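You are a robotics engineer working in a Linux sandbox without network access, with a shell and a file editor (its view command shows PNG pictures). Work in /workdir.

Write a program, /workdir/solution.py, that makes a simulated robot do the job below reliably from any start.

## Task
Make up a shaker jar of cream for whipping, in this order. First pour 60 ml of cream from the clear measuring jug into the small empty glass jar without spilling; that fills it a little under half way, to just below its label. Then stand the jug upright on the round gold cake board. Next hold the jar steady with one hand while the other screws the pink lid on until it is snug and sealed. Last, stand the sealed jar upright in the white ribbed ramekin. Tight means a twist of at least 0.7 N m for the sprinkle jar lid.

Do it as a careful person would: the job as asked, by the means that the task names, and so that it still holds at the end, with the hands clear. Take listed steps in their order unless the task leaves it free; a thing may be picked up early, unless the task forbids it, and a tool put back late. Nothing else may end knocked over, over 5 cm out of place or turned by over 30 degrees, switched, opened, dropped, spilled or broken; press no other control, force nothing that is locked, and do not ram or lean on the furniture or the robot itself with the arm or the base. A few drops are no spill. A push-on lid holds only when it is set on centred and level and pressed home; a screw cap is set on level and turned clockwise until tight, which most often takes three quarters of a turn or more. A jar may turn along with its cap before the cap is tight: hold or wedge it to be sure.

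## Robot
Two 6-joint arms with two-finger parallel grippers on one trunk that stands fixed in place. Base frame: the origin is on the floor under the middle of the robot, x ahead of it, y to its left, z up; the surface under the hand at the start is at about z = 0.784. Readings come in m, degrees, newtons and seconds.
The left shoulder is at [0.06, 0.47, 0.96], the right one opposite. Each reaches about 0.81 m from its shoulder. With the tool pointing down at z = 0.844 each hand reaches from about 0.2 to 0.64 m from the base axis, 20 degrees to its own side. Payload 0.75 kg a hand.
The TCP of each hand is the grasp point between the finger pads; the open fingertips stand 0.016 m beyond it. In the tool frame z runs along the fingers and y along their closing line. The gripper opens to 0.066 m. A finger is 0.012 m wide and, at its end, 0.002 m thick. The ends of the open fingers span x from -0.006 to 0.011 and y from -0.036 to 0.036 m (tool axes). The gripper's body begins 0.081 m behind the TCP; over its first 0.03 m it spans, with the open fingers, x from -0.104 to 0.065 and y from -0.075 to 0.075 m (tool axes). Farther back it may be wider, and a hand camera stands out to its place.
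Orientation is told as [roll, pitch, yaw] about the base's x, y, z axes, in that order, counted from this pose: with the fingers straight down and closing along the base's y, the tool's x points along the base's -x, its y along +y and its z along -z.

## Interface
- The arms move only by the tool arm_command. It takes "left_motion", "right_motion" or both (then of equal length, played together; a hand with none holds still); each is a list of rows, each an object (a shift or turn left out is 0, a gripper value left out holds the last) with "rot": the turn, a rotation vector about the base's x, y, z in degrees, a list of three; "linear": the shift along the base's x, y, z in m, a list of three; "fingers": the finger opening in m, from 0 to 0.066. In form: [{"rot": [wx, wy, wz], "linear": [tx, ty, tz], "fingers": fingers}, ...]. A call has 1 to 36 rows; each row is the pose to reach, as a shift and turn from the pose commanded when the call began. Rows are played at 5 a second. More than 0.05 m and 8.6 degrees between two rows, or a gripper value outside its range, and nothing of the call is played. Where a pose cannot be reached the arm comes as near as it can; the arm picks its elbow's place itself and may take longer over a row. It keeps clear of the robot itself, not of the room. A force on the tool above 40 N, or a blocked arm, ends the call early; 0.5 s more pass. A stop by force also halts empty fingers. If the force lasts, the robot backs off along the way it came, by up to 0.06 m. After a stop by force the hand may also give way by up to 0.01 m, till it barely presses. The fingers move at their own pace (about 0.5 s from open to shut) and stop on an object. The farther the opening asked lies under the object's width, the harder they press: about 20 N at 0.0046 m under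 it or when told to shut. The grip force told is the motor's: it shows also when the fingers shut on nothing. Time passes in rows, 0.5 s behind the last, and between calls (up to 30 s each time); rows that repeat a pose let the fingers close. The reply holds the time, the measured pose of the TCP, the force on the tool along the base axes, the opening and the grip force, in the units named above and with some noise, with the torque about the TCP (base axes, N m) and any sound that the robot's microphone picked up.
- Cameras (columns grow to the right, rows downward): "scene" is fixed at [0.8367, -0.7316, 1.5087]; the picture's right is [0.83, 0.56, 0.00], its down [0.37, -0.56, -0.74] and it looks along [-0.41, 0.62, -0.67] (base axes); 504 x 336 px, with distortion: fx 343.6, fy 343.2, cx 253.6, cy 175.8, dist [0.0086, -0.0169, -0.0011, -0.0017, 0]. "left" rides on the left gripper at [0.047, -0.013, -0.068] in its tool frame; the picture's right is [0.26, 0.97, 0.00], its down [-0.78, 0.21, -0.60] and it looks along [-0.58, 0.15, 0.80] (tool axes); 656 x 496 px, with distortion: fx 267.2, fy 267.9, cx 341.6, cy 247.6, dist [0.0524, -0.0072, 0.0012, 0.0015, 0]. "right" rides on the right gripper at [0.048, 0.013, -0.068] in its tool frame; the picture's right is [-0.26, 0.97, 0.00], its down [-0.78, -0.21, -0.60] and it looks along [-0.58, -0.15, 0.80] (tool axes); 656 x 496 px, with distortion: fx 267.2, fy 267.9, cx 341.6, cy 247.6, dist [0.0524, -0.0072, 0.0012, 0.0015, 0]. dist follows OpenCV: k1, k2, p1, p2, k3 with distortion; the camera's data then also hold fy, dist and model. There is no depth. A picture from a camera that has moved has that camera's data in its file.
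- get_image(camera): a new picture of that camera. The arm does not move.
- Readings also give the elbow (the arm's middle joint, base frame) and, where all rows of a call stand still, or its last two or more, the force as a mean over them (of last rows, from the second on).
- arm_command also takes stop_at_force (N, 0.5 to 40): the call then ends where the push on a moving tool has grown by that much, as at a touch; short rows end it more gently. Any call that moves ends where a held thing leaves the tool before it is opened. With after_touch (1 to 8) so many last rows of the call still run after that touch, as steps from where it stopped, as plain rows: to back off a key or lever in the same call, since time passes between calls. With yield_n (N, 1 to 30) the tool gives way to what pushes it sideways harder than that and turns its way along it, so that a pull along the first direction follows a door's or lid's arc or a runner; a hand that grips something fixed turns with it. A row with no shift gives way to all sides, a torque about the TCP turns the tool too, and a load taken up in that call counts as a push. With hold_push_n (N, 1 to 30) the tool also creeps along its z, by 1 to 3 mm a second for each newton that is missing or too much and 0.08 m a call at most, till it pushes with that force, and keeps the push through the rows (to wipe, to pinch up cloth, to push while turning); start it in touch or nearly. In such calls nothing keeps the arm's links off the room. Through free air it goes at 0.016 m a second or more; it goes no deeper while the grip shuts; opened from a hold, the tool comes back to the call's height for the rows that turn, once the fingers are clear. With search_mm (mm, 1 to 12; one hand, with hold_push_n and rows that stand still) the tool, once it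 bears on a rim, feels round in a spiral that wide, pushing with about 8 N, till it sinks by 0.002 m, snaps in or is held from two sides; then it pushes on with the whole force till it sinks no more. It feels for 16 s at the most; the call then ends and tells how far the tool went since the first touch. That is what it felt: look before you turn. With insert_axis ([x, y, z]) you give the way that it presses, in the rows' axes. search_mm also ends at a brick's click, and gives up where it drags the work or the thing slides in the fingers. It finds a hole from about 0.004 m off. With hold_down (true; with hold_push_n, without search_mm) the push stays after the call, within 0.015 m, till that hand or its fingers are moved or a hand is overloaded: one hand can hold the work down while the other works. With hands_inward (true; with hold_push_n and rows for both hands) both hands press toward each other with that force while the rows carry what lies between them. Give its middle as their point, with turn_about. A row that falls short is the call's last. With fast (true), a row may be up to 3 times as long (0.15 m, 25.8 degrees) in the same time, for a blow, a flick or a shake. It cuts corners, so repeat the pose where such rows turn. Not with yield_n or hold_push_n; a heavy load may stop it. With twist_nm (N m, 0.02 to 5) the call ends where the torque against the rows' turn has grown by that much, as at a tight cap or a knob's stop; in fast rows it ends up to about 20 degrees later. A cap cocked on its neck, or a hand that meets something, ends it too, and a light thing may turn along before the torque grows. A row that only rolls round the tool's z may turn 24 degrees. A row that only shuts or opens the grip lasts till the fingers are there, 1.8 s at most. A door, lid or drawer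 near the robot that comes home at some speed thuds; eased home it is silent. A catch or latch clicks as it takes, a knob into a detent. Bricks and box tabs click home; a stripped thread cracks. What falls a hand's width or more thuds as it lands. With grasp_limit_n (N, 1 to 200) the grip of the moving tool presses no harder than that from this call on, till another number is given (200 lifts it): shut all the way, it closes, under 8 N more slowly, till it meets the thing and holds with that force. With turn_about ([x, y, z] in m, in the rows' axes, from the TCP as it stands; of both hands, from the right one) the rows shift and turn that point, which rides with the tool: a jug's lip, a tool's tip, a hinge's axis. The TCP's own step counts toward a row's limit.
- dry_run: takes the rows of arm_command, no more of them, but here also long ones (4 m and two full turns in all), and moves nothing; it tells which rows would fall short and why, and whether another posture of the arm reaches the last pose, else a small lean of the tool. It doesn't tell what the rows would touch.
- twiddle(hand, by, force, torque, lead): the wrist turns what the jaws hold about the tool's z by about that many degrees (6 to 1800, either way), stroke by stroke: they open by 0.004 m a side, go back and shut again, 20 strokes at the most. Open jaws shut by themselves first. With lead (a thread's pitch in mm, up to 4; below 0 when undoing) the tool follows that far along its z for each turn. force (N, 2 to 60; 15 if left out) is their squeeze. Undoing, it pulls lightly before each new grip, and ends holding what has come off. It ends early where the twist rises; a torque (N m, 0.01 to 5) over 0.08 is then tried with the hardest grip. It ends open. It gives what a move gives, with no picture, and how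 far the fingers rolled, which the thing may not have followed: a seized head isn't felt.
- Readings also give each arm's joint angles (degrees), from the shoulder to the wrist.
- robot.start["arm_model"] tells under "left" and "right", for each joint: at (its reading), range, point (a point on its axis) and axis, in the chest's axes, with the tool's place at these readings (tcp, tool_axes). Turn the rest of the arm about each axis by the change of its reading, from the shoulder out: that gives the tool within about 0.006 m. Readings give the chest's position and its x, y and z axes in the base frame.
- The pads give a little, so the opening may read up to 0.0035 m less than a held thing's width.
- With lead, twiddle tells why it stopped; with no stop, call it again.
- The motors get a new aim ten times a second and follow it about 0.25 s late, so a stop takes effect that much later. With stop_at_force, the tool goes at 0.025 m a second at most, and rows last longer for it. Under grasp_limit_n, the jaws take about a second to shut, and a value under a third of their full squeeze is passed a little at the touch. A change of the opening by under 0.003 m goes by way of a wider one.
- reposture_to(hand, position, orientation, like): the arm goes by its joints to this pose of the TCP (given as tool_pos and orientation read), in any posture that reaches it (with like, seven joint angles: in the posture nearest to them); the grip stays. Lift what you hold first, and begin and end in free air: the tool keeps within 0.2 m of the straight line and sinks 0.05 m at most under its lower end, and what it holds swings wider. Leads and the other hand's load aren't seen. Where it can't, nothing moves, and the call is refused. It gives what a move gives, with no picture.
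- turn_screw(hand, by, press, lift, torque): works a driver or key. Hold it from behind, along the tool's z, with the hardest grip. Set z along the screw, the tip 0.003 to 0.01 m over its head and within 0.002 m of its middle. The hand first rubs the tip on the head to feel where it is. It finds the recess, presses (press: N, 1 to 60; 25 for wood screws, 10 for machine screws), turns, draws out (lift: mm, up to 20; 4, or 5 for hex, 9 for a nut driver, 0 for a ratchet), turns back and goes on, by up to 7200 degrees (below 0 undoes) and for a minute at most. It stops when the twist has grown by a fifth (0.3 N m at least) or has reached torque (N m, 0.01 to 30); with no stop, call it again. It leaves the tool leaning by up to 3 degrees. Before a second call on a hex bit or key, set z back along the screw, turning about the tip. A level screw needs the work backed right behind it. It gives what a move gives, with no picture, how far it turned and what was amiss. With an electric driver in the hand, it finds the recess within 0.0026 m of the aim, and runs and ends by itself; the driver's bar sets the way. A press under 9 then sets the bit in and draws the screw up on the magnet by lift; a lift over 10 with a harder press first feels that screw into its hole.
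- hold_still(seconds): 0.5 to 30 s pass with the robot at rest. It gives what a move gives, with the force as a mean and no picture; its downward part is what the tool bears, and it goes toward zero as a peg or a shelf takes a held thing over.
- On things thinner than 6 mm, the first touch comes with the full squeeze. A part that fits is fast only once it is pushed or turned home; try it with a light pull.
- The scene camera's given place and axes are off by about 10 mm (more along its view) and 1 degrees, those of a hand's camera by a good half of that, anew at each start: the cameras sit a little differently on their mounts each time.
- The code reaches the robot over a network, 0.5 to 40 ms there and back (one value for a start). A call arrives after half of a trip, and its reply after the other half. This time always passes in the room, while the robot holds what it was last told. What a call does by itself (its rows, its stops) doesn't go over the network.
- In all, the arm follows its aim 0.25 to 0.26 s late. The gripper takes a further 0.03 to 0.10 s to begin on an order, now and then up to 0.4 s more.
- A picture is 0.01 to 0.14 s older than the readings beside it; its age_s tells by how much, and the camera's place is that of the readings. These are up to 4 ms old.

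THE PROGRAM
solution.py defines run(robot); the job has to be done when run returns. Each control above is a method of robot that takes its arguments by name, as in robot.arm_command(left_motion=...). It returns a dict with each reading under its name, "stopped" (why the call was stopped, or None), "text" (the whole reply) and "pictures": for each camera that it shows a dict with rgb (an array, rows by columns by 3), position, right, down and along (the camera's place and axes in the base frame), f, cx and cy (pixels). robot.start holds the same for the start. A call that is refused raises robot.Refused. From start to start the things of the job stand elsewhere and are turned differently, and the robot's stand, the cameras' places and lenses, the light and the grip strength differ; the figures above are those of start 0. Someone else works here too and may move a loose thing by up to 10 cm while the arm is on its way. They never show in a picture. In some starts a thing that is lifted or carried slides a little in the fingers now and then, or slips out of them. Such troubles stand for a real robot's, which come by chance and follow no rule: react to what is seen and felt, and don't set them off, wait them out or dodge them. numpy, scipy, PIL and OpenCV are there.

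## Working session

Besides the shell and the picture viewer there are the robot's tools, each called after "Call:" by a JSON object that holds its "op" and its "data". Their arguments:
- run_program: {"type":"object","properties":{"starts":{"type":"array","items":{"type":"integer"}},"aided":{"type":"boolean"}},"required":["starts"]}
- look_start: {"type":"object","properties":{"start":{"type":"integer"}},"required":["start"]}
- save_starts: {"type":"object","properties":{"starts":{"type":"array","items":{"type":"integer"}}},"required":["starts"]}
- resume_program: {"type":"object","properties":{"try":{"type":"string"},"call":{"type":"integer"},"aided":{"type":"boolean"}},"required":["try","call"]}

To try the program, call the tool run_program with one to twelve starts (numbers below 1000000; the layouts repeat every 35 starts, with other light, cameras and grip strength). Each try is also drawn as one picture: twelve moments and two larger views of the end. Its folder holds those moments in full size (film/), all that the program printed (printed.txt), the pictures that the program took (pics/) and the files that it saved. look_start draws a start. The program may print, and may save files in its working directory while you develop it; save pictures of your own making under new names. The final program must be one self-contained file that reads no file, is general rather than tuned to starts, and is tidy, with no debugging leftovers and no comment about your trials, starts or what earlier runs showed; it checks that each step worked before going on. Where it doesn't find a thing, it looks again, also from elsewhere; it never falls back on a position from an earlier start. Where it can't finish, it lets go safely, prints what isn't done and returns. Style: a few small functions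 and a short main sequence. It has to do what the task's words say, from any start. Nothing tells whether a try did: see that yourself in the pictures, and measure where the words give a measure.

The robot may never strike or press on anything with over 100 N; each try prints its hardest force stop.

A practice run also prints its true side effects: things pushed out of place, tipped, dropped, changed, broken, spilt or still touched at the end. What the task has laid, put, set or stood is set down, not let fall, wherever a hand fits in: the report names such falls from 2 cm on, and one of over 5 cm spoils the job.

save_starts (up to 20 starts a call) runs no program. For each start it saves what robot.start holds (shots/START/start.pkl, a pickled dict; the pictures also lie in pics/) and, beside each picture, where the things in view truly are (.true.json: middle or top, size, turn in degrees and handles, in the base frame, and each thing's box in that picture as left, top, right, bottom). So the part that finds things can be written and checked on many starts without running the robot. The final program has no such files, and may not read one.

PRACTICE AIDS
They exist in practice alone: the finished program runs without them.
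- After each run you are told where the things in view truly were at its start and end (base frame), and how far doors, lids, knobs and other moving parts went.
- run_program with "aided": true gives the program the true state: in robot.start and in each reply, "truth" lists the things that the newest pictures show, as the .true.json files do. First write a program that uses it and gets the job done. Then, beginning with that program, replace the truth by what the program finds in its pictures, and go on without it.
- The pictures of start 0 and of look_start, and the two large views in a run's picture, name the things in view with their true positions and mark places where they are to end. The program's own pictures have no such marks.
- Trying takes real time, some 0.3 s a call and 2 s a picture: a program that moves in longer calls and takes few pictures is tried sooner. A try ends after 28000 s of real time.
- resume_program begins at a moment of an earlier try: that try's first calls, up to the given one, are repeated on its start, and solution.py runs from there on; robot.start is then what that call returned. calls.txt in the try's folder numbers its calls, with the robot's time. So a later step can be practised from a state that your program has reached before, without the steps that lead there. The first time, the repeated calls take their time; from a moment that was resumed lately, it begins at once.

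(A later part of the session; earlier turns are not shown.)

```bash
cd /workdir; cat src/g_look.py src/h_move.py
```

```text
# ---------------------------------------------------------------- looking

SLIDING, SWIVELLING = np.array([0, 0, 0, 0.01, 0.01, 0]), np.array([0, 0, 0.5, 0.01, 0.01, 0])
ACROSS = np.array([0, 0, 0, 0.002, 0.006, 0.006])
LANDMARKS = ('board', 'lid', 'jug')


def tour(arm, spots, count):
    """Views of the spots from postures high above the table that are as unlike each other as can be."""
    cell = arm.cell
    q = cell.dice.uniform([10, -25, 35, -90, 25, -170], [70, 40, 130, 90, 115, 170], (30000, 6))
    q[:, 0] *= JOINT_SIGNS[arm.side][0]
    x, _, z = place(forward(arm.side, q)).T
    q = q[(x > 0.2) & (z > TABLE + 0.27) & (z < TABLE + 0.44)]
    shown = sum(sees(arm.model.tool(q), np.r_[spot, TABLE]) for spot in spots)
    shown = shown * (clearance(arm_balls(arm, q, OPEN), cell.posts(), all_balls(cell.other(arm))) > 0.04)
    q = q[shown == shown.max()]
    chosen = [q[0]]
    while len(chosen) < count:
        chosen.append(q[cdist(q, chosen, 'seuclidean', V=q.var(0) + 1).min(1).argmax()])
    views = []
    while chosen:
        travel(arm, chosen.pop(np.abs(chosen - arm.q).max(1).argmin()))
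        views.append(cell.view(arm))
    park(arm)
    return views


def locate(cell, name, views):
    """The thing's pose, or None. It is sought near where it last stood, right there, and all over the table."""
    known = cell.things.get(name)
    spots = [] if known is None else [search(views, name, cell.spot(name), 0.14), cell.spot(name)]
    for spot in itertools.chain(spots, map(partial(search, views), [name])):
        if spot is not None:
            pose = on_table(spot, height=cell.floor(name, spot))
            if (pose := fit_outline(views, name, pose, pose, SLIDING, cell.shape(name), share=0.22)) is not None:
                return pose
    return fallen_shaker(views) if name == 'shaker' else None


def fallen_shaker(views):
    """The pose of the lidded jar if it lies on its side, else None. The cream shows which way its foot points."""
    spot = search(views, 'fallen lid')
    if spot is None:
        return None
    poses = on_table(spot, np.arange(0, 360, 1.5), KINDS['shaker'].radius) @ turn('y', 90) @ shift(z=-0.086)
    foot = np.array([*itertools.product([0], np.arange(-0.038, 0.04, 0.004), (0.01, 0.02, 0.03))])
    cream = np.nansum([creamy(*cv2.split(sample(view.colour, view.project(moved(poses, foot))))) for view in views], 0)
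    pose = poses[np.argmax(cream @ (JAR_BORE - np.abs(foot[:, 1])))]
    return fit_outline(views, 'shaker', pose, on_table(spot), SWIVELLING, share=0.22)


def turned_jug(cell, pose, views):
    """The pose, turned as the jug's handle and scale show. That has to be plain as long as the jug is needed."""
    poses = pose @ turn('z', np.arange(0, 360, 0.5))
    match = np.mean([handle_match(view, poses) + scale_match(view, poses) for view in views], 0)
    if match.max() < 0.25 and not (is_filled(cell) and stands_on('jug', 'board', cell)):
        raise Trouble('the handle of the jug is not to be seen')
    return poses[match.argmax()]


def lid_is_on(cell, views):
    if is_sealed(cell) or cell.holder('shaker'):
        return True
    return is_filled(cell) and not cell.holder('lid') and locate(cell, 'shaker', views) is not None


def take_stock(cell, views):
    """Find all the things that are not in a hand.

    The jar with its lid on is one thing, the shaker. A thing that a laden arm hides is checked again before its use.
    """
    names = ['board', 'ramekin', 'jug'] + (['shaker'] if lid_is_on(cell, views) else ['jar', 'lid'])
    for name in itertools.filterfalse(cell.holder, names):
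        pose = locate(cell, name, views)
        if pose is not None:
            cell.things[name] = turned_jug(cell, pose, views) if name == 'jug' else pose
        elif not (name in cell.things and any(arm.load for arm in cell.arms)):
            raise Trouble(f'the {name} is not to be seen')
    cell.things = {name: cell.things[name] for name in names}


def survey(cell):
    """Look at the table from many sides, calibrate the arms by what they show, and find the things."""
    scene = cell.view()
    spots = {name: spot for name in LANDMARKS if (spot := search([scene], name)) is not None}
    for arm in cell.arms:
        arm.model = Model(arm.side)
        arm.jump(PARKED)
    views = [view for arm in cell.arms for view in tour(arm, [(0.45, -0.05), *spots.values()], 11)]
    for name in set(LANDMARKS) - set(spots):
        found = [spot for view in views if (spot := search([view], name)) is not None]
        if not found:
            raise Trouble(f'the {name} is not to be seen')
        spots[name] = np.median(found, 0)
    if max(calibrate(views, spots).values()) > 0.7:
        raise Trouble('the views do not agree with each other')
    take_stock(cell, views)
    cell.free_spots, cell.clutter = table_map(views, {name: cell.spot(name) for name in cell.things})
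    cell.calibrated = True


def look_around(cell):
    if not cell.calibrated:
        return survey(cell)
    eyes = [arm for arm in cell.arms if not arm.load]
    take_stock(cell, [view for arm in eyes for view in tour(arm, [*map(cell.spot, cell.things)], 6 // len(eyes))])


def lookouts(point, dips=(62, 50, 38, 28)):
    """Tool poses all round the point with the camera turned to it, the better ones first."""
    choices = itertools.product((0.2, 0.26, 0.33, 0.42, 0.52), dips, (0, 180), range(0, 360, 15))
    distance, dip, roll, yaw = np.array(list(choices)).T
    sight = shift(*point) @ turn('z', yaw) @ pointing(dip) @ turn('z', roll)
    return sight @ shift(z=-distance) @ turn('y', 25) @ shift(*-LENS_AT)


def sight_points(name, pose):
    return moved(pose, circle(0.7 * KINDS[name].radius, KINDS[name].height, 4))


def in_sight(cell, tools, points, screens):
    """For each tool pose, the share of the points that its camera sees past the screens and the other things."""
    posts = cell.posts()
    aside = posts[cdist(posts[:, :2], points[:, :2]).min(1) > posts[:, 2] + 0.03]
    things = [(x, y, TABLE + top - radius * part, radius) for x, y, radius, top in aside for part in (0.7, 1.7)]
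    return np.mean([sees(tools, point, np.array([*screens, *things])) for point in points], 0)


def choose_lookout(eye, tools, points, others, screens):
    """A posture, from those tool poses, that is clear of the others and shows the points past the screens, or None."""
    room = np.concatenate([rate(eye, tools[:, None], bend, eye.cell.posts(), others=others) for bend in (1, -1)])
    q = np.concatenate([eye.model.joints(tools, bend) for bend in (1, -1)])[room > ENOUGH]
    merit = (room - np.tile(np.linspace(0, 0.012, len(tools)), 2))[room > ENOUGH] - 2e-5 * np.abs(q - eye.q).max(1)
    shown = in_sight(eye.cell, eye.model.tool(q), points, screens)
    ranked = [q[i] for i in np.argsort(-merit - 0.05 * shown) if shown[i] > 0.7]
    return next((posture for posture in ranked[:30] if free_way(eye, posture)), None)


def watch(arm, name, pose, others, screens):
    """Choose the eye for the arm's work, and return it.

    That is the other hand, brought to where it sees the thing at that pose past the screens and is clear of the others.
    If there is no such place, it is the arm itself.
    """
    eye, points = arm.cell.other(arm), sight_points(name, pose)
    q = choose_lookout(eye, lookouts(points.mean(0)), points, others, screens)
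    if q is None:
        park(eye)
        return arm
    travel(eye, q)
    return eye


def confirm(cell, name, view):
    """Make sure that the thing still stands where it is known to. Returns the place at which the view shows it."""
    known = cell.things[name]
    sight = place(known @ shift(z=KINDS[name].height)) - place(view.pose)
    axes = turn('z', bearing(sight)) @ turn('y', np.degrees(np.arcsin(-sight[2] / length(sight))))
    pose = fit_outline([view], name, known, axes, ACROSS, cell.shape(name))
    if pose is None or length(place(pose) - place(known)) > 0.0035 + 0.01 * length(sight):
        raise Trouble(f'the {name} is not where it was')
    return place(pose)


def glance(arm, name, eye):
    """Confirm the thing's place if the eye can see it past the arm."""
    cell, screens = arm.cell, () if eye is arm and not arm.load else all_balls(arm)
    if in_sight(cell, eye.pose[None], sight_points(name, cell.things[name]), screens)[0] > 0.7:
        confirm(cell, name, cell.view(eye, wait=0))


def come_down(arm, q, name, eye):
    """Lower the hand to the posture q beside the thing, leg by leg, while the eye sees that the thing stays put."""
    travel(arm, raised(arm, q, 0.6))
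    for part in np.linspace(0.48, 0, 5):
        glance(arm, name, eye)
        arm.swing(raised(arm, q, part))
    confirm(arm.cell, name, arm.cell.view(eye, wait=0))


# ---------------------------------------------------------------- picking and placing

Plan = namedtuple('Plan', 'name arm bend grip start height goal room')

STAND_OFF = shift(z=np.array([-0.068, -0.034, 0]))
HANDLE_GRIPS = [shift(0.0955, 0, 0.095) @ turn('z', side) @ pointing(5) @ shift(z=0.013) for side in (90, -90)]
JUG_GRIPS = HANDLE_GRIPS + [shift(0.077, 0, 0.124) @ turn('z', side) @ pointing(90) for side in (0, 180)]
JAR_GRIPS = [shift(z=0.047) @ pointing(dip) @ shift(z=-0.003) for dip in (30, 48)]
LID_GRIPS = [shift(z=0.009) @ pointing(dip) @ shift(z=-0.009) for dip in (90, 65, 48)]
SHAKER_GRIPS = [shift(z=0.0875) @ pointing(dip) @ shift(z=-0.006) for dip in (90, 70, 50, 35)]
SLIDES = shift(z=np.array([0, -0.01, -0.02]))
PLAY = np.array([0.5, 3, 0.5, 0.004, 0.0005, 0.005])
JUG_PLAY, TILTED_JUG_PLAY = np.array([1, 3, 1, 0.002, 0.002, 0.005]), np.array([1, 0, 1, 0.002, 0.002, 0.004])


def opening(name):
    return 0.034 if name == 'jug' else OPEN


def any_way_round(poses):
    return (np.reshape(poses, (-1, 1, 4, 4)) @ turn('z', np.arange(0, 360, 15))).reshape(-1, 4, 4)


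def load_room(cell, name, poses, without=()):
    return clearance(balls_at(poses, LOAD_BALLS[name]), cell.posts([name, *without]), ())


def take_room(arm, name, grip, bend, others=()):
    """The poses as which the thing may be gripped, and for each the room there is to do so."""
    pose, posts = arm.cell.things[name], arm.cell.posts([name])
    if arm.load == name:
        return arm.load_pose[None], np.array([AMPLE])
    poses = pose[None] if name == 'jug' else any_way_round(pose) if is_upright(pose) else pose @ turn('z', (0, -12, 12))
    return poses, rate(arm, (poses @ grip)[:, None] @ STAND_OFF, bend, posts, opening(name), others)


def lift_of(pose):
    """The height to which a standing or lying thing is lifted to be clear of the table."""
    return 0.018 if is_upright(pose) else 0.045


def carry_way(plan, **pace):
    return route(lifted(plan.start, plan.height), lifted(plan.goal, plan.height), **pace) @ plan.grip


def plans(cell, name, arms, grips, goals, others=()):
    """Ways to take the thing to one of the goals, the roomiest and shortest first.

    A goal is a pose to set it down at, or a row of poses for it to pass through.
    """
    holder, posts, gap = cell.holder(name), cell.posts([name]), opening(name)
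    ends, options = goals if goals.ndim == 3 else goals[:, 0], []
    for arm, bend, grip in [(holder, holder.bend, holder.grip)] if holder else itertools.product(arms, (1, -1), grips):
        starts, take = take_room(arm, name, grip, bend, others)
        if take.max() > ENOUGH:
            ways = (goals @ grip)[:, None] @ STAND_OFF if goals.ndim == 3 else goals @ grip
            room = np.minimum.outer(take, rate(arm, ways, bend, posts, gap, others, swung=goals.ndim == 3))
            effort = cdist(*(arm.model.joints(poses @ grip, bend) for poses in (starts, ends)))
            merit = np.where(room > ENOUGH, room - 3e-5 * effort - 1e-5 * len(options), -1)
            options += [(merit[i, j], Plan(name, arm, bend, grip, starts[i], 0, ends[j], room[i, j]))
                        for j, i in enumerate(merit.argmax(0)) if merit[i, j] > -1]
    for _, plan in sorted(options, key=lambda option: -option[0]):
        lowest = max(plan.start[2, 3] - TABLE, plan.goal[2, 3] - TABLE, lift_of(plan.start))
        load = balls_at(np.linalg.inv(plan.grip), LOAD_BALLS[name])
        for height in sorted({max(height, lowest) for height in (0, 0.04, 0.075, 0.12)}):
            way = carry_way(plan._replace(height=height), step=0.025, swing=8)
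            if rate(plan.arm, way[None], plan.bend, posts, gap, others, load, swung=False)[0] > ENOUGH:
                yield plan._replace(height=height)
                break


def best(choices, what):
    choice = next(choices, None)
    if choice is None:
        raise Trouble(f'no way to {what}')
    return choice


def swept(arm, tools, bend, bare=False):
    q = arm.model.joints(tools, bend)
    return arm_balls(arm, q, arm.gap).reshape(-1, 4) if bare else all_balls(arm, q)


def views_of(name, arm, eye):
    """Pictures of a thing at the arm's fingers: from the eye and, of a small thing, from the arm's own camera."""
    return [arm.cell.view(camera) for camera in ([eye] if name == 'jug' or eye is arm else [eye, arm])]


def grasp(arm, name, way, bend, alone=False):
    """Approach the thing through three tool poses and close the hand. Returns the eye that saw the thing stay put."""
    cell, q, eye = arm.cell, arm.model.joints(way, bend), arm
    arm.set_fingers(opening(name))
    if not alone:
        park(arm)
        postures = [*q, *(raised(arm, q[0], part) for part in (0.3, 0.6, 1))]
        eye = watch(arm, name, cell.things[name], all_balls(arm, postures), all_balls(arm, q[:2]))
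    come_down(arm, q[0], name, eye)
    arm.around = name
    arm.glide(way[1])
    arm.settle(0.0015)
    confirm(cell, name, cell.view(eye, wait=0))
    arm.glide(way[2], step=0.006, learn=False)
    arm.set_fingers(0)
    if not arm.grips(name):
        raise Trouble(f'the fingers missed the {name}')
    return eye


def pick_up(plan, alone=False):
    arm = plan.arm
    eye = grasp(arm, plan.name, plan.start @ plan.grip @ STAND_OFF, plan.bend, alone)
    arm.load, arm.grip, arm.bare_sag = plan.name, plan.grip, arm.sag
    arm.glide(lifted(plan.start, lift_of(plan.start)) @ arm.grip, step=0.004)
    arm.settle(0.002)
    inspect(arm, views_of(plan.name, arm, eye))


def inspect(arm, views):
    """See how the load sits in the hand. Returns whether the views show it."""
    name, pivot, play = arm.load, arm.pose, PLAY
    if name == 'jug':
        pivot[:3, :3] = arm.load_pose[:3, :3]
        play = JUG_PLAY if is_upright(pivot) else TILTED_JUG_PLAY
    pose = fit_outline(views, name, arm.load_pose @ SLIDES, pivot, play, arm.cell.shape(name))
    if pose is not None:
        arm.grip = np.linalg.inv(pose) @ arm.pose
    return pose is not None


def carry(plan):
    arm, end = plan.arm, lifted(plan.goal, max(place(plan.goal)[2] - TABLE, min(plan.height, 0.04)))
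    arm.trace(route(arm.load_pose, lifted(arm.load_pose, plan.height), lifted(plan.goal, plan.height), end) @ arm.grip)


def put_down(arm, goal):
    arm.glide(shift(z=0.008) @ goal @ arm.grip, step=0.006)
    arm.settle(0.002)
    arm.sag = arm.bare_sag
    arm.glide(shift(z=-0.003) @ goal @ arm.grip, step=0.002, learn=False)
    arm.cell.things[arm.load] = goal
    let_go(arm)


def draw_back(arm, drop=0.0):
    start = shift(z=-drop) @ arm.pose
    way = route(arm.pose, start, start @ STAND_OFF[0])
    in_reach = arm.model.joints(way, arm.bend)[:, 2] > JOINT_LOW[2]
    arm.trace(way[:max(1, in_reach.sum())], learn=False)


def let_go(arm):
    """Open the hand and draw it back. At the jug's handle it ducks under the bow, and feels that it has come free."""
    name, arm.around, arm.load = arm.around, None, None
    arm.set_fingers(opening(name))
    if name != 'jug' or abs(arm.pose[2, 2]) > 0.5:
        return draw_back(arm)
    for drop in (0.008, 0.004, 0):
        draw_back(arm, drop)
        arm.set_fingers(0)
        caught = arm.grips(name)
        arm.set_fingers(opening(name))
        if not caught:
            break


def transfer(cell, plan, onto=None):
    """Pick the thing up, unless it is held already, and set it down at the plan's goal."""
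    arm = plan.arm
    if not arm.load:
        pick_up(plan)
    tools = np.concatenate([carry_way(plan, step=0.04, swing=15), plan.goal @ plan.grip @ STAND_OFF])
    screens = swept(arm, tools[-4:-2], plan.bend, bare=True)
    eye = watch(arm, plan.name, plan.goal, swept(arm, tools, plan.bend), screens)
    if onto:
        glance(arm, onto, eye)
    carry(plan)
    views = views_of(plan.name, arm, eye)
    if onto != 'board':  # the cream does not stand out against the gold
        inspect(arm, views)
    if onto and eye is not arm:
        confirm(cell, onto, views[0])
    put_down(arm, plan.goal)
    park(eye)
    park(arm)


def room_of(choices):
    return next((choice[0].room for choice in choices), 0)


def handy_turn(spot):
    """The way in which the jug's handle should point at that spot, to suit the right hand."""
    return bearing(spot - SHOULDER['right'][:2]) - 60


def resting_poses(cell, name, margin):
    """Poses at which the thing could be set down on the table, the nearest first."""
    here = cell.spot(name)
    for spot in sorted([here, *cell.free_spots], key=lambda spot: length(spot - here)):
        poses = on_table(spot, handy_turn(spot) + np.array([0, 15] if name == 'jug' else [0]))
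        if length(spot - cell.spot('board')) > 0.095 + KINDS[name].radius:
            yield from poses[load_room(cell, name, poses) > (0.01 if spot is here else margin)]


def make_room(cell, name, grips=(), room=lambda: AMPLE):
    """If the job ahead has little room, or the thing is in a hand, set it down where the job has more."""
    for wanted, margin in ((0.014, 0.04), (0.007, 0.015), (-np.inf, 0.015)):
        if not cell.holder(name) and room() > 0.75 * wanted:
            return
        for pose in resting_poses(cell, name, margin):
            with cell.supposing(name, pose):
                better = room() > wanted
            goals = pose[None] if name == 'jug' and wanted > 0 else any_way_round(pose)
            if better and (plan := next(plans(cell, name, cell.arms, grips, goals), None)):
                transfer(cell, plan)
                return look_around(cell)
    raise Trouble(f'no place to set the {name} down')


def stand(cell, name, grips, base):
    """Stand the thing on the middle of its base; by way of the table if no hand can take it straight there."""
    def choices():
        return plans(cell, name, cell.arms, grips, any_way_round(on_table(cell.spot(base), height=SEATS[base][1])))

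    if not any(choices()):
        make_room(cell, name, grips, lambda: room_of(zip(choices())))
    transfer(cell, best(choices(), f'move the {name}'), base)
```

```bash
cd /workdir; cat src/i_pour.py src/j_screw.py src/k_main.py
```

```text
# ---------------------------------------------------------------- pouring

LIP = np.array([-0.0705, 0, 0.145])
LEVELS, FILL_LEVEL = np.arange(JAR_FLOOR, 0.04, 0.00025), JAR_FLOOR + PORTION / JAR_AREA
READY_TILT, BRINK_TILT, LAST_TILT = 54, 61, 77


def pouring(jar, heading, tilt, extra=0.0):
    """The jug's pose when it is tilted toward the heading.

    Its lip nears the jar's mouth as the tilt grows. While it is nearly upright, it is higher by extra.
    """
    back = np.interp(tilt, (0, 45, BRINK_TILT), (0.045, 0.012, 0.001))
    height = np.interp(tilt, (0, 30, READY_TILT, BRINK_TILT), (0.172 + extra, 0.165 + 0.7 * extra, 0.155, 0.109))
    lip = shift(*place(jar)) @ turn('z', heading) @ shift(-back, 0, height)
    return lip @ turn('y', tilt) @ turn('z', 180) @ shift(*-LIP)


def level_lookouts(eye, jar):
    """Tool poses that put the camera level with the cream in the filled jar."""
    distance, dip, yaw = np.array([*itertools.product((0.15, 0.18, 0.22), (30, 42, 18, 50), range(0, 360, 10))]).T
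    lens = shift(*place(jar)) @ turn('z', yaw) @ shift(-distance, 0, FILL_LEVEL + 0.001)
    return lens @ pointing(dip) @ shift(*-eye.model.lens)


def pour_plans(cell):
    """Ways to bring the jug to the jar, each with the left arm's postures for watching the jug and the level."""
    jar, eye = cell.things['jar'], cell.left
    ways = pouring(jar, np.arange(0, 360, 10)[:, None], np.array([0, 20, 40, READY_TILT, BRINK_TILT, LAST_TILT]))
    ways = ways[load_room(cell, 'jug', ways, ['jar']).min(1) > 0.01]
    for plan in plans(cell, 'jug', [cell.right], HANDLE_GRIPS, ways):
        heading = bearing(-plan.goal[:2, 0])
        sweep, ready = pouring(jar, heading, np.arange(0, 80, 11)), pouring(jar, heading, READY_TILT)
        others = np.concatenate([swept(plan.arm, sweep @ plan.grip, plan.bend), *balls_at(sweep, LOAD_BALLS['jug'])])
        points = np.array([place(jar) + 0.075 * UP, *moved(ready, np.array([(-0.05, 0, 0.05), (0, 0, 0)]))])
        screens = swept(plan.arm, ready @ plan.grip, plan.bend, bare=True)
        high = choose_lookout(eye, lookouts(points[:2].mean(0), (62, 50)), points, others, screens)
        low = choose_lookout(eye, level_lookouts(eye, jar), moved(jar, circle(0.02, 0.02, 4)), others, screens)
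        if high is not None and low is not None:
            yield plan, high, low


def jar_wall(cell, wait):
    """A row of colours for each of the LEVELS, from a new picture that shows the jar in place.

    Each row is taken where the top of that much cream would show: on the far wall or, above the lens, the near one.
    """
    view = cell.view(cell.left, wait)
    jar, lens = confirm(cell, 'jar', view), place(view.pose)
    angles = np.linspace(-58, 58, 41)
    sides = turn('z', bearing(jar - lens) + np.where(jar[2] + LEVELS[:, None] < lens[2], angles, 180 - angles))
    wall = jar + place(sides @ shift(JAR_BORE)) + LEVELS[:, None, None] * UP
    return cv2.blur(np.nan_to_num(sample(view.colour, view.project(wall))), (5, 1))


def cream_level(wall, before, was_empty):
    """The height up to which the wall looks like the cream at its foot, or has come to shine like its surface.

    The streaks above the cream are too faint and too narrow to count.
    """
    changed = ramp(np.abs((wall - before) / (0.2, 0.035, 0.05)).max(2), 0.4, 1)
    light, (_, red, yellow) = wall[..., 0] / (wall[0, :, 0] + 1e-6), cv2.split(wall - wall[0])
    alike = ramp(light, 0.65, 0.85) * ramp(np.maximum(np.abs(red), yellow / 2), 0.04, 0.02)
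    covered = np.maximum(alike * changed if was_empty else alike, ramp(light, 1.2, 1.35) * changed)
    return LEVELS[np.argmax(np.cumsum(covered.mean(1) - 0.6))]


def jug_tilt(arm):
    return np.degrees(np.arccos(min(arm.model.tool(arm.aim)[2, :3] @ arm.grip[2, :3], 1)))


def tilt_jug(arm, pose_at, tilt, step=1.5):
    first = jug_tilt(arm)
    arm.trace(pose_at(np.linspace(first, tilt, int(abs(tilt - first) / step) + 2)[1:]) @ arm.grip)


def fill(cell, pose_at):
    """Tilt the jug on, the slower the fuller the jar, and back in time. Near the end, let each gush run out first."""
    arm, rise, before = cell.right, 0, jar_wall(cell, 0.5)
    level_on = partial(cream_level, before=before, was_empty=cell.level < JAR_FLOOR + 0.002)
    cell.level = level_on(before)
    try:
        while cell.level < FILL_LEVEL - 0.001 and (tilt := jug_tilt(arm)) < LAST_TILT - 3:
            step = 3.5 if tilt < BRINK_TILT - 1 else 0.5 if cell.level < 0.012 else 0.35 if cell.level < 0.027 else 0.15
            gushing = rise > 0.0008 and cell.level + 3 * rise > FILL_LEVEL
            if not gushing:
                tilt_jug(arm, pose_at, tilt + step, step=0.8)
            rise = level_on(jar_wall(cell, wait=float(gushing))) - cell.level
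            cell.level += rise
    finally:
        tilt_jug(arm, pose_at, min(jug_tilt(arm), BRINK_TILT), step=4)
        cell.call('hold_still', seconds=2)
    cell.level = level_on(jar_wall(cell, 0.5))


def jug_room(cell):
    """The room there is to pour or, wherever the jar stands, to take the jug in a way that suits pouring."""
    handy = abs(wrap(bearing(cell.things['jug'][:2, 0]) - handy_turn(cell.spot('jug')))) < 60
    return max(take_room(cell.right, 'jug', HANDLE_GRIPS[0], -1)[1][0] * handy, room_of(pour_plans(cell)))


def arrange(cell):
    """See that the jug, the lid and the jar stand where the hands can work with them."""
    make_room(cell, 'jug', JUG_GRIPS, partial(jug_room, cell))
    bring_lid_in_reach(cell)
    make_room(cell, 'jar', JAR_GRIPS, lambda: (room := lid_room(cell)) and min(room, room_of(pour_plans(cell))))
    if not any(pour_plans(cell)):
        make_room(cell, 'jug', JUG_GRIPS, lambda: room_of(pour_plans(cell)))


def pour_cream(cell):
    arm, eye = cell.right, cell.left
    if not (arm.load == 'jug' and abs(arm.grip[2, 2]) < 0.5 and any(pour_plans(cell))):
        arrange(cell)
    plan, high, low = best(pour_plans(cell), 'pour')
    pose_at = partial(pouring, cell.things['jar'], bearing(-plan.goal[:2, 0]))

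    def check():
        view = cell.view(eye)
        confirm(cell, 'jar', view)
        if not inspect(arm, [view]):
            raise Trouble('the jug has shifted in the hand')

    if not arm.load:
        pick_up(plan)
    travel(eye, high)
    confirm(cell, 'jar', cell.view(eye))
    carry(plan)
    check()
    try:
        tilt_jug(arm, pose_at, READY_TILT)
        arm.settle()
        check()
        come_down(eye, low, 'jar', eye)
        eye.settle()
        fill(cell, pose_at)
    except Trouble:
        pose_at = partial(pose_at, extra=0.08)  # the jar may be anywhere below
        raise
    finally:
        if arm.grips('jug'):
            tilt_jug(arm, pose_at, 0)


def park_jug(cell):
    stand(cell, 'jug', JUG_GRIPS, 'board')


# ---------------------------------------------------------------- screwing the lid on

HOLD_GRIP = shift(z=0.058) @ pointing(11) @ shift(z=-0.003)
STROKE_START, STROKE, LEAST_TURN = 18, 80, 200
LID_HOVER, JAR_RIM, LID_SEAT = 0.112, 0.093, 0.0835
UNDER_LID = np.array([0, 0, 0, 0.01, 0.01, 0.0025])
SNUG, TIGHT, AMPLY_TIGHT = 0.25, 0.73, 0.86


def holds(cell, name):
    """Sides from which the right hand can hold the jar while the left turns its lid, each with its room to spare."""
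    sides = on_table(cell.spot(name), np.arange(15, 110, 7.5))
    strokes = sides[:, None] @ shift(z=LID_HOVER) @ turn('z', STROKE_START - STROKE * np.arange(3) / 2)
    room = np.minimum(rate(cell.right, (sides @ HOLD_GRIP)[:, None] @ STAND_OFF, -1, cell.posts([name])),
                      rate(cell.left, strokes @ LID_GRIPS[0], 1, cell.posts([name]), swung=False))
    return [(sides[i], room[i]) for i in np.argsort(-room) if room[i] > ENOUGH]


def lid_plans(cell):
    """Ways to bring the lid over the jar, each with the side from which the jar is held."""
    for side, room in holds(cell, 'jar'):
        holder = swept(cell.right, side @ HOLD_GRIP, -1) - (0, 0, 0, 0.024)
        goal = side @ shift(z=LID_HOVER) @ turn('z', [[STROKE_START]])
        for plan in itertools.islice(plans(cell, 'lid', [cell.left], LID_GRIPS[:1], goal, holder), 1):
            yield plan._replace(room=min(room, plan.room)), side


def lid_room(cell):
    with cell.supposing('jug', on_table(cell.spot('board'), -45)):
        return room_of(lid_plans(cell))


def bring_lid_in_reach(cell):
    """See that the lid lies where the left hand can take it while the right one holds the jar at some place."""
    def suits(pose):
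        with cell.supposing('jar', pose):
            return lid_room(cell) > 0.007

    def room():
        take = take_room(cell.left, 'lid', LID_GRIPS[0], 1)[1].max()
        return take if take > ENOUGH and any(map(suits, resting_poses(cell, 'jar', 0.015))) else 0

    make_room(cell, 'lid', LID_GRIPS, room)


def outreach(arm):
    return length((place(arm.pose) - SHOULDER[arm.side])[:2])


def sinking(arm, depth):
    """The turn of the shoulder that lowers the hand by that much. The other joints, which would jerk, stand still."""
    return np.multiply.outer(np.degrees(depth / outreach(arm)), SHOULDER_DOWN)


def lid_gap(arm, side):
    """How far the lid's lower edge is above the jar's rim."""
    return (place(arm.load_pose) - place(side))[2] - JAR_RIM


def lower_lid(arm, side):
    """Lower the lid over the jar's neck. While it bears on the rim instead, rub it round and turn it to and fro."""
    goal = arm.model.joints(side @ shift(z=JAR_RIM) @ turn('z', STROKE_START) @ arm.grip, arm.bend)
    arm.glide(arm.model.tool(goal - sinking(arm, 0.008)), step=0.004)
    arm.settle(0.0007)
    on_rim, phase = arm.q + sinking(arm, lid_gap(arm, side)), np.linspace(0, 2 * np.pi, 25)[:, None]
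    arm.follow(on_rim + sinking(arm, np.linspace(-0.005, 0.0105, 5)), learn=False)
    pressing = on_rim + sinking(arm, 0.0075) + arm.friction * SHOULDER_DOWN + 24 * np.sin(phase)**2 * CLOCKWISE
    rub = np.degrees(np.cos(phase) / outreach(arm) * SHOULDER_ROUND + np.sin(phase) / HAND * WRIST_BEND)
    for radius in (0.001, 0.002, 0.0035):
        if lid_gap(arm, side) > -0.005:
            arm.follow(pressing + radius * rub, learn=False)


def fit_lid(cell, side):
    """Aim the lid by a picture that shows both it and the jar, and lower it. If it stays on the rim, aim afresh."""
    arm = cell.left
    for _ in range(3):
        view = cell.view(arm)
        inspect(arm, [view])
        seen = fit_outline([view], 'jar', side, side, UNDER_LID)
        jar = side if seen is None else seen
        lower_lid(arm, jar)
        side = lifted(jar, 0)
        if lid_gap(arm, jar) < -0.003:
            return side
        arm.glide(lifted(arm.load_pose, LID_HOVER) @ arm.grip, step=0.004)
    raise Trouble('the lid does not go onto the neck')


def centred(cell, name, side):
    """The side, moved to where the left hand's camera shows the jar."""
    pose = locate(cell, name, [cell.view(cell.left)])
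    if pose is None or length(place(pose) - place(side)) > 0.03:
        raise Trouble('the jar is not where it was')
    cell.things[name] = on_table(place(pose), bearing(side[:2, 0]))
    return cell.things[name]


def set_lid_on(cell):
    """Take hold of the jar and set the lid on its neck. Returns the side from which the jar is held."""
    bring_lid_in_reach(cell)
    make_room(cell, 'jar', JAR_GRIPS, lambda: room_of(lid_plans(cell)))
    plan, side = best(lid_plans(cell), 'put the lid on')
    arm, holder = cell.arms
    grasp(holder, 'jar', side @ HOLD_GRIP @ STAND_OFF, -1)
    side = centred(cell, 'jar', side)
    pick_up(plan, alone=True)
    carry(plan)
    side = fit_lid(cell, side)
    del cell.things['jar'], cell.things['lid']
    cell.things['shaker'], arm.load, cell.turned = side, None, 0
    return side


def twist(cell):
    """Turn the lid clockwise by a stroke, bearing lightly on it. Returns True if it got snug."""
    arm, first = cell.left, cell.left.q[5]
    stopped = arm.play([arm.command + 1.3 * SHOULDER_DOWN + STROKE * CLOCKWISE], twist_nm=SNUG)
    cell.turned += arm.q[5] - first
    return stopped and cell.turned > LEAST_TURN


def renew_hold(cell, side):
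    """Take the jar afresh with the right hand, for under a hard twist it creeps along the fingers."""
    cell.left.set_fingers(0.06)
    cell.right.set_fingers(OPEN)
    side = centred(cell, 'shaker', side)
    cell.right.glide(side @ HOLD_GRIP, step=0.003)
    cell.right.set_fingers(0)
    return side


def wrench(arm, press):
    """Bear on the lid, by that angle of the shoulder, and turn it on in small steps. Returns the greatest twist."""
    most = 0
    arm.play([arm.command + press * SHOULDER_DOWN])
    for _ in range(7):
        arm.play([arm.command + 4 * CLOCKWISE])
        most = max(most, arm.reading('wrist_torque')[2])
        if most > AMPLY_TIGHT:
            break
    arm.play([arm.command - press * SHOULDER_DOWN - 2 * CLOCKWISE])
    return most


def tighten(cell, side):
    """Turn the snug lid tight, bearing on it so that the table helps to hold the jar. Returns the greatest twist."""
    most = 0
    for press in (3, 3.5, 2.5, 4):
        side = renew_hold(cell, side)
        regrip(cell.left, side)
        most = max(most, wrench(cell.left, press))
        if most > AMPLY_TIGHT:
            break
    return most


def stroke_start(side):
    return lifted(side, LID_SEAT - 0.001) @ turn('z', STROKE_START) @ LID_GRIPS[0]


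def regrip(arm, side):
    arm.set_fingers(0.06)
    arm.glide(stroke_start(side), swing=6)
    arm.settle()
    arm.set_fingers(0)
    if not arm.grips('lid'):
        raise Trouble('the fingers missed the lid')


def take_hold_again(cell):
    """Take hold of the jar that has its lid on already, and of the lid. Returns the side from which the jar is held."""
    make_room(cell, 'shaker', JAR_GRIPS, lambda: next((room for _, room in holds(cell, 'shaker')), 0))
    side, _ = best(iter(holds(cell, 'shaker')), 'hold the jar')
    grasp(cell.right, 'shaker', side @ HOLD_GRIP @ STAND_OFF, -1)
    side = centred(cell, 'shaker', side)
    grasp(cell.left, 'shaker', shift(z=np.array([0.028, 0.02, 0])) @ stroke_start(side), 1, alone=True)
    return side


def screw_lid(cell):
    side = set_lid_on(cell) if 'lid' in cell.things else take_hold_again(cell)
    for _ in range(10):
        regrip(cell.left, side)
        if twist(cell):
            break
    else:
        raise Trouble('the lid does not take on the thread')
    cell.tightness = tighten(cell, side)
    if not is_sealed(cell):
        raise Trouble('the lid does not get tight')


def seat_jar(cell):
    """Stand the sealed jar in the ramekin. If it has fallen over, stand it up on the table first."""
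    if not is_upright(cell.things['shaker']):
        make_room(cell, 'shaker', JAR_GRIPS, lambda: AMPLE * is_upright(cell.things['shaker']))
    stand(cell, 'shaker', SHAKER_GRIPS, 'ramekin')


# ---------------------------------------------------------------- the job

def is_filled(cell):
    return cell.level > FILL_LEVEL - 0.0022


def is_sealed(cell):
    return cell.tightness > TIGHT


def stands_on(name, base, cell):
    return not cell.holder(name) and length(cell.spot(name) - cell.spot(base)) < SEATS[base][0] / 2


Step = namedtuple('Step', 'words load do done')
STEPS = (Step('pour the cream into the jar', 'jug', pour_cream, is_filled),
         Step('stand the jug on the cake board', 'jug', park_jug, partial(stands_on, 'jug', 'board')),
         Step('screw the lid on', None, screw_lid, is_sealed),
         Step('stand the jar in the ramekin', 'shaker', seat_jar, partial(stands_on, 'shaker', 'ramekin')))
ROUNDS = 14


def clear_hands(cell):
    """Open the hands that carry nothing and take them out of the way, the upper one first."""
    for arm in sorted(cell.arms, key=lambda arm: -place(arm.pose)[2]):
        if arm.around and not (arm.load and arm.grips(arm.load)):
            let_go(arm)
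        if cell.calibrated and arm.load in (None, 'lid'):
            park(arm)


def set_loads_down(cell, but=None):
    for name in {arm.load for arm in cell.arms} - {None, but}:
        make_room(cell, name)


def give_up(cell, steps):
    for tidy in (clear_hands, set_loads_down):
        with suppress(Trouble, ValueError):
            tidy(cell)
    print('Not done:', '; '.join(step.words for step in steps))


def run(robot):
    cell, steps, sure = Cell(robot), STEPS, False
    for _ in range(ROUNDS):
        try:
            if not sure:
                clear_hands(cell)
                look_around(cell)
            steps = list(itertools.dropwhile(lambda step: step.done(cell), STEPS))
            if not steps:
                print(f'Done: about {cell.poured * 1e6:.0f} ml of cream, sealed with {cell.tightness:.2f} N m.')
                return
            set_loads_down(cell, but=steps[0].load)
            steps[0].do(cell)
            sure = cell.holder('jug')
        except (Trouble, ValueError) as trouble:  # a fit with nothing to go on raises ValueError
            cell.note(str(trouble))
            sure = False
    give_up(cell, steps)
```

```bash
cd /workdir; cat sim.py; cat d.py; cat exp.py; sed -n 505,560p runs/044_start241/calls.txt | cut -c1-200
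```

```text
"""Kinematic stand-in with stubbed perception: tests planning and recovery logic only."""
import sys,os,io,contextlib,time,json
os.environ['OMP_NUM_THREADS']=os.environ['OPENBLAS_NUM_THREADS']='1'
import numpy as np
from d import truth
def one(s,seed,slip=0):
    G={'__name__':'sol'}; os.makedirs(f'/workdir/tmp/sim{s}',exist_ok=True); os.chdir(f'/workdir/tmp/sim{s}')
    exec(compile(open('/workdir/main.py').read(),'solution.py','exec'),G); g=type('g',(),{k:staticmethod(v) if callable(v) else v for k,v in G.items() if not k.startswith('__')})
    rng=np.random.default_rng([s,seed]); t=truth(s%35)
    ap=[x for cam in('left','right','scene') for x in json.load(open(f'/workdir/shots/{s%35}/pics/000_{cam}.true.json'))['things'] if 'apron' in x['name']]
    if 'cup' not in t: t['cup']=(t['board']+t['ramekin'])/2+(.08,.03)
    T={n:g.on_table(t[n],t['yaw'] if n=='jug' else 0) for n in('board','ramekin','jug','jar','lid')}
    clutter=np.array([(*t['cup'],.027,.06)]+[(*a['centre'][:2],.155,.09) for a in ap[:1]])
    rad={'board':.085,'ramekin':.045,'jug':.085,'jar':.026,'shaker':.026,'lid':.022}
    S=dict(level=.003,turn=0,victim=rng.choice(['jug','jar','jar','lid','ramekin','board']) if seed else None,notes=[],clock=0,slip=slip)
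    class R:
        class Refused(Exception): pass
        def __init__(s): s.q={h:g.PARKED.copy() for h in('left','right')}; s.cmd={h:s.q[h]+g.SAG for h in s.q}; s.gap={h:.066 for h in s.q}; s.held={}; s.start=s.rep()
        def rep(s,stopped=None):
            r={'stopped':stopped,'text':'','clock':S['clock']}; S['clock']+=1
            for h,q in s.q.items():
                p=g.forward(h,q); r[h+'_tool_pos']=g.place(p); r[h+'_orientation']=g.Rotation.from_matrix((p@g.pointing(90))[:3,:3]).as_euler('xyz',degrees=True)
                r[h+'_joint angles']=np.insert(q*g.JOINT_SIGNS[h],2,0); r[h+'_finger_gap']=s.gap[h]; r[h+'_grip_force']=0; r[h+'_wrist_torque']=[0,0,float(S['turn']>240)]
            return r
        def go(s,h,cmd,free=False):
            s.cmd[h]=cmd; s.q[h]=cmd-g.SAG if free else np.clip(s.q[h],cmd-g.SAG-g.FRICTION,cmd-g.SAG+g.FRICTION); p=g.forward(h,s.q[h]); loads=[n for n,_ in s.held.values()]
            if h in s.held and s.held[h][0] in T and loads.count(s.held[h][0])==1: T[s.held[h][0]]=p@s.held[h][1]
            if 'lid' in loads and 'jar' in T and g.length(g.place(T['lid'])-g.place(T['jar'])-.082*g.UP)<.007:
                T['shaker']=T.pop('jar'); del T['lid']; s.held={k:('shaker',np.linalg.inv(g.forward(k,s.q[k]))@T['shaker']) for k in s.held}
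            v=S['victim']
            if v in T and v not in loads and g.length(g.place(p)-g.place(T[v])-.05*g.UP)<.16:
                balls=np.concatenate([G['all_balls'](a) for a in G['_S']['cell'].arms])
                for k in range(100):
                    a=rng.uniform(0,6.3); x=g.place(T[v])[:2]+rng.uniform(.03,.1)*np.array([np.cos(a),np.sin(a)])
                    if x[0]>.2+rad[v] and all(g.length(x-g.place(T[m])[:2])>rad[v]+rad[m]+.015 for m in T if m!=v) and (g.length(clutter[:,:2]-x)>clutter[:,2]+rad[v]).all() and g.clearance(balls,np.array([[*x,rad[v],g.KINDS[v].top]]),())>0:
                        T[v]=g.on_table(x,g.bearing(T[v][:2,0])+rng.uniform(-15,15)); S['notes'].append(f'<{v}>'); break
                S['victim']=None
            if h in s.held and S['slip'] and T[s.held[h][0]][2,3]>g.TABLE+.012 and T[s.held[h][0]][2,2]>.99 and rng.random()<.01:
                n=s.held.pop(h)[0]; s.gap[h]=0; s.drop(n); S['slip']-=1; S['notes'].append(f'<slip {n}>'); return 'the held thing left the tool'
        def drop(s,n): T[n]=g.on_table(g.place(T[n]),g.bearing(T[n][:2,0]),G['_S']['cell'].floor(n,g.place(T[n])[:2]))
        def reposture_to(s,hand,position,orientation,like): s.go(hand,np.delete(like,2)*g.JOINT_SIGNS[hand]+getattr(G['_S']['cell'],hand).sag,True); return s.rep()
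        def hold_still(s,seconds): return s.rep()
        def get_image(s,camera): return {**s.rep(),'pictures':{camera:None}}
        def arm_command(s,left_motion=None,right_motion=None,twist_nm=None,**k):
            for h,rows in(('left',left_motion),('right',right_motion)):
                b=prev=g.forward(h,s.cmd[h])
                for row in rows or []:
                    p=g.nudge(row['rot'],g.place(b)+row['linear']); p[:3,:3]=p[:3,:3]@b[:3,:3]; rv=g.rotation_between(prev,p)
                    if g.length(g.place(p)-g.place(prev))>.05 or g.length(rv)>8.6 and not(g.length(rv)<24 and g.length(np.cross(rv,p[:3,2]))<.1): S['notes'].append('<ROW TOO LONG>')
                    prev=p; c=g.inverse(h,p,np.sign(s.cmd[h][4])); q6=s.q[h][5]
                    if np.isnan(c).any(): return s.rep('out of reach')
                    if why:=s.go(h,c): s.cmd[h]=s.q[h]+g.SAG; return s.rep(why)
                    if twist_nm:
                        S['turn']+=s.q[h][5]-q6
                        if S['turn']>240+37*twist_nm: s.cmd[h]=s.q[h]+g.SAG; return s.rep('the torque grew')
                    if 'fingers' in row:
                        if row['fingers']>0:
                            s.gap[h]=row['fingers']
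                            if h in s.held:
                                n=s.held.pop(h)[0]
                                if T[n][2,3]>g.TABLE+.02: S['notes'].append(f'<DROPPED {n}>')
                                s.drop(n)
                        elif h not in s.held:
                            s.gap[h]=0; p=g.forward(h,s.q[h])
                            for n,pt,w in(('jug',(.09,0,.11),.005),('jar',(0,0,.05),.05),('lid',(0,0,.015),.042),('shaker',(0,0,.1),.042),('shaker',(0,0,.05),.05)):
                                if n in T and g.length(g.place(T[n]@g.shift(*pt))-g.place(p))<.024: s.held[h]=n,np.linalg.inv(p)@T[n]; s.gap[h]=w; break
            tilt=np.degrees(np.arccos(min(1,T['jug'][2,2]))); new=.003+(tilt-64)*.007
            if new>S['level']:
                S['level']=new
                if g.length((g.place(T['jug']@g.shift(*g.LIP))-g.place(T['jar']))[:2])>.012 and '<SPILL>' not in S['notes']: S['notes'].append('<SPILL>')
            return s.rep()
    class V:
        def __init__(s,p,arm=None): s.q=arm.q if arm else None; s.pose=arm.pose@g.shift(*g.LENS_AT) if arm else np.eye(4); s.colour=np.zeros((9,9,3),np.float32)
        def project(s,p): return p[...,:2]
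    def search(views,name,near=(.48,-.03),span=.42): return g.place(T[name])[:2] if name in T and (np.abs(g.place(T[name])[:2]-near)<span).all() and T[name][2,3]<g.TABLE+.02 else None
    def fit_outline(views,name,pose,*a,**k):
        G['fit_outline'].last=0,np.zeros(3); pose=np.reshape(pose,(-1,4,4))[0]
        if name in T and g.length(d:=g.place(T[name])-g.place(pose))<.012: return g.shift(*d)@pose
    G.update(View=V,search=search,fit_outline=fit_outline,calibrate=lambda *a:{'a':0},scale_match=lambda v,p:0,handle_match=lambda v,p:p[:,:2,0]@T['jug'][:2,0],cream_level=lambda *a,**k:S['level'],
        table_map=lambda *a:(np.array([(x,y) for x in np.arange(.27,.8,.03) for y in np.arange(-.4,.4,.03)]),clutter))
    exec(compile(open('/workdir/dbg.py').read().replace("pickle.dump(","(lambda *a:0)("),'solution.py','exec'),G)
    out=io.StringIO(); t0=time.time()
    with contextlib.redirect_stdout(out): G['run'](R())
    o=out.getvalue().replace('Looking again: ','').replace('\n',' '); ok='Done: about' in o
    moves=[l.split()[1] for l in open('o.txt') if 'PLAN' in l][::2]
    return ok and not any(n[1].isupper() for n in S['notes']),f"{s} {S['clock']} {time.time()-t0:.0f}s {','.join(moves)} {' '.join(S['notes'])} {o.split('Done: about')[0][:330]}"+('' if ok else str({n:g.place(p)[:2].round(2).tolist() for n,p in T.items()}))
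if __name__=='__main__':
    from multiprocessing import Pool
    seed=int(sys.argv[1]); ss=eval(sys.argv[2]); res=Pool(2).starmap(one,[(s,seed,int(os.environ.get('SLIP',0))) for s in ss],1)
    for ok,l in res:
        if not ok or len(sys.argv)>3: print('ok ' if ok else 'BAD',l)
    print(sum(r[0] for r in res),'of',len(res))
import sys; sys.path.insert(0,'/workdir')
import build
from main import *
import main, pickle, json, time, glob
np.set_printoptions(suppress=True,linewidth=220,precision=3)
NAMES={'measuring jug':'jug','sprinkle jar':'jar','sprinkle jar lid':'lid','cake board':'board','ramekin':'ramekin','candle cup':'cup'}
def tr(things):
    o={}
    for t in things:
        if t['name'] in NAMES:
            c=np.array(t['centre'][:2])
            if t['name']=='measuring jug': y=np.radians(t['yaw']); c=c-.0147*np.array([np.cos(y),np.sin(y)]); o['yaw']=t['yaw']
            o[NAMES[t['name']]]=c
    return o
def truth(s): return tr([t for c in ('left','right','scene') for t in json.load(open(f'/workdir/shots/{s}/pics/000_{c}.true.json'))['things']])
def start(s): return pickle.load(open(f'/workdir/shots/{s}/start.pkl','rb'))
def false(F,k=3):
    F=np.nan_to_num(F); L,a,b=F[...,0],F[...,1]*k,F[...,2]*k; g=L-(a-b)/3
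    return np.clip(np.dstack([g-b,g,g+a])*170,0,255).astype(np.uint8)
def tile(ims,cols,out='/workdir/tmp/a.png',sc=1):
    H=max(i.shape[0] for i in ims);W=max(i.shape[1] for i in ims); M=np.zeros((-(-len(ims)//cols)*H,cols*W,3),np.uint8)
    for k,i in enumerate(ims): r,c=divmod(k,cols); M[r*H:r*H+i.shape[0],c*W:c*W+i.shape[1]]=i
    cv2.imwrite(out,M if sc==1 else cv2.resize(M,None,fx=sc,fy=sc,interpolation=cv2.INTER_AREA if sc<1 else cv2.INTER_CUBIC))
def readq(h,r):
    qr=np.delete(r[h+'_joint angles'],2)*JOINT_SIGNS[h]; o=r[h+'_orientation']
    q=inverse(h,shift(*r[h+'_tool_pos'])@turn('z',o[2])@turn('y',o[1])@turn('x',o[0])@pointing(90),np.sign(qr[4]))
    return q if np.abs(q-qr).max()<.3 else qr
class FA:
    def __init__(s,h): s.model=Model(h); s.side=h
def mkviews(log):
    A={h:FA(h) for h in('left','right')}; V=[]
    for h,q,r,g in log: A[h].q=readq(h,r); V.append(View(g['pictures'][h],A[h]))
    return A,V
def rundir(k): return sorted(glob.glob(f'/workdir/runs/*{k}'))[-1] if not str(k)[:3].isdigit() or '_' in str(k) else sorted(glob.glob(f'/workdir/runs/{k}*'))[-1]
def recs(k):
    R=pickle.load(open(rundir(k)+'/views.pkl','rb'))
    F=sorted(glob.glob(rundir(k)+'/pics/*.png'),key=lambda f:int(f.split('/')[-1].split('_')[0]))[-len(R):]
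    for r,f in zip(R,F): r['file']=f[:-4]; assert f.endswith(r['cam']+'.png')
    return R
def pic(r):
    p=json.load(open(r['file']+'.json')); p['rgb']=cv2.imread(r['file']+'.png')[...,::-1]; return p
def vw(r,arm=None):
    if r['cam']=='scene': return View(pic(r))
    a=arm or FA(r['cam']); a.q=r['q']
    if not arm: a.model.errors=r['arms'][r['cam']]['errors']
    return View(pic(r),a)
def crop(v,point,half,size=400,k=1.2,upright=True):
    c,u=v.project(np.array([point,point+.01*UP])); S=size/2/(v.scale(point)*half)
    a=np.arctan2(*(u-c)[::-1])+np.pi/2 if upright else 0; R=S*np.array([[np.cos(a),np.sin(a)],[-np.sin(a),np.cos(a)]]); M=np.c_[R,size/2-R@c]
    im=cv2.warpAffine(false(v.colour,k),M,(size,size),flags=cv2.INTER_CUBIC)
    def dots(px,col=(0,0,255)):
        for x in np.reshape(px,(-1,2)): cv2.circle(im,tuple((M@[*x,1]).round().astype(int)),1,col,-1)
    return im,dots
def _st():
    t = _S['truth']; return np.array([t['jar'][3], t['lid'][3], t['jar'][0] * 1000, t['jar'][1] * 1000])
def run(robot):
    global HOLD_GRIP
    cell = Cell(_R(robot)); arm, side = cell.left, cell.side
    for d, h, press, extra in ((-3, 58, 3, 0), (-3, 58, 0, 0), (-10, 58, 0, 0), (8, 58, 0, 0), (18, 56, 0, 0), (-3, 53, 0, 0), (-13, 58, 0, 0),
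                               (-10, 58, 3, 0), (8, 58, 3, 0), (18, 56, 3, 0), (-3, 53, 3, 0), (-3, 58, 3, 0), (-3, 58, 2.5, 'down'), (-3, 58, 3, 'roll+'), (-3, 58, 3, 'roll-'), (-3, 58, 3, 'side+'), (-3, 58, 3, 'side-')):
        HOLD_GRIP = shift(z=h / 1000) @ pointing(11) @ shift(z=d / 1000)
        try:
            side = renew_hold(cell, side)
            regrip(arm, side)
            r = cell.right; c0 = r.command
            arm.play([arm.command + press * SHOULDER_DOWN])
            if extra: r.play([c0 + {'down': 2.5 * SHOULDER_DOWN, 'roll+': 4 * CLOCKWISE, 'roll-': -4 * CLOCKWISE, 'side+': 2 * SHOULDER_ROUND, 'side-': -2 * SHOULDER_ROUND}[extra]])
            a, out, gaps = _st(), [], []
            for _ in range(8):
                arm.play([arm.command + 3.5 * CLOCKWISE]); out.append(arm.reading('wrist_torque')[2]); gaps.append(r.gap * 1000)
            _p('RESULT', d, h, press, extra, f"max {max(out):.2f} mean {np.mean(out[2:]):.2f} fz {arm.reading('force')[2]:.0f} rtz {r.reading('wrist_torque')[2]:.2f}", (np.array(out) * 100).astype(int), f'gap {min(gaps):.1f}-{max(gaps):.1f}', wrap(_st() - a))
            if extra: r.play([c0])
            arm.play([arm.command - press * SHOULDER_DOWN - 2 * CLOCKWISE])
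        except Trouble: break
505 677.0 s arm_command
506 677.0 s get_image
507 678.4 s arm_command
508 678.4 s get_image
509 680.2 s arm_command
510 681.5 s arm_command
511 682.8 s arm_command
512 684.1 s arm_command
513 684.1 s get_image
514 686.5 s arm_command
515 688.2 s arm_command
516 690.3 s arm_command
517 691.6 s arm_command
518 692.7 s hold_still
519 692.7 s get_image
520 693.7 s hold_still
521 693.8 s get_image
522 696.3 s arm_command
523 697.6 s reposture_to
524 700.4 s reposture_to
525 702.2 s reposture_to
526 704.4 s arm_command
527 704.4 s get_image
528 706.9 s arm_command
529 708.2 s arm_command
530 710.8 s arm_command
531 712.5 s arm_command
532 714.3 s reposture_to
533 716.5 s arm_command
534 718.3 s reposture_to
535 721.0 s reposture_to
536 722.1 s hold_still
537 722.1 s get_image
538 726.4 s reposture_to
539 727.4 s hold_still
540 727.4 s get_image
541 729.8 s reposture_to
542 730.8 s hold_still
543 730.8 s get_image
544 733.6 s reposture_to
545 735.6 s reposture_to
546 736.6 s hold_still
547 736.6 s get_image
548 738.7 s reposture_to
549 739.8 s hold_still
550 739.8 s get_image
551 742.2 s reposture_to
552 743.3 s hold_still
553 743.3 s get_image
554 746.1 s reposture_to
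555 749.1 s reposture_to
556 750.1 s hold_still
557 750.1 s get_image
558 752.0 s reposture_to
559 753.0 s hold_still
560 753.0 s get_image
```

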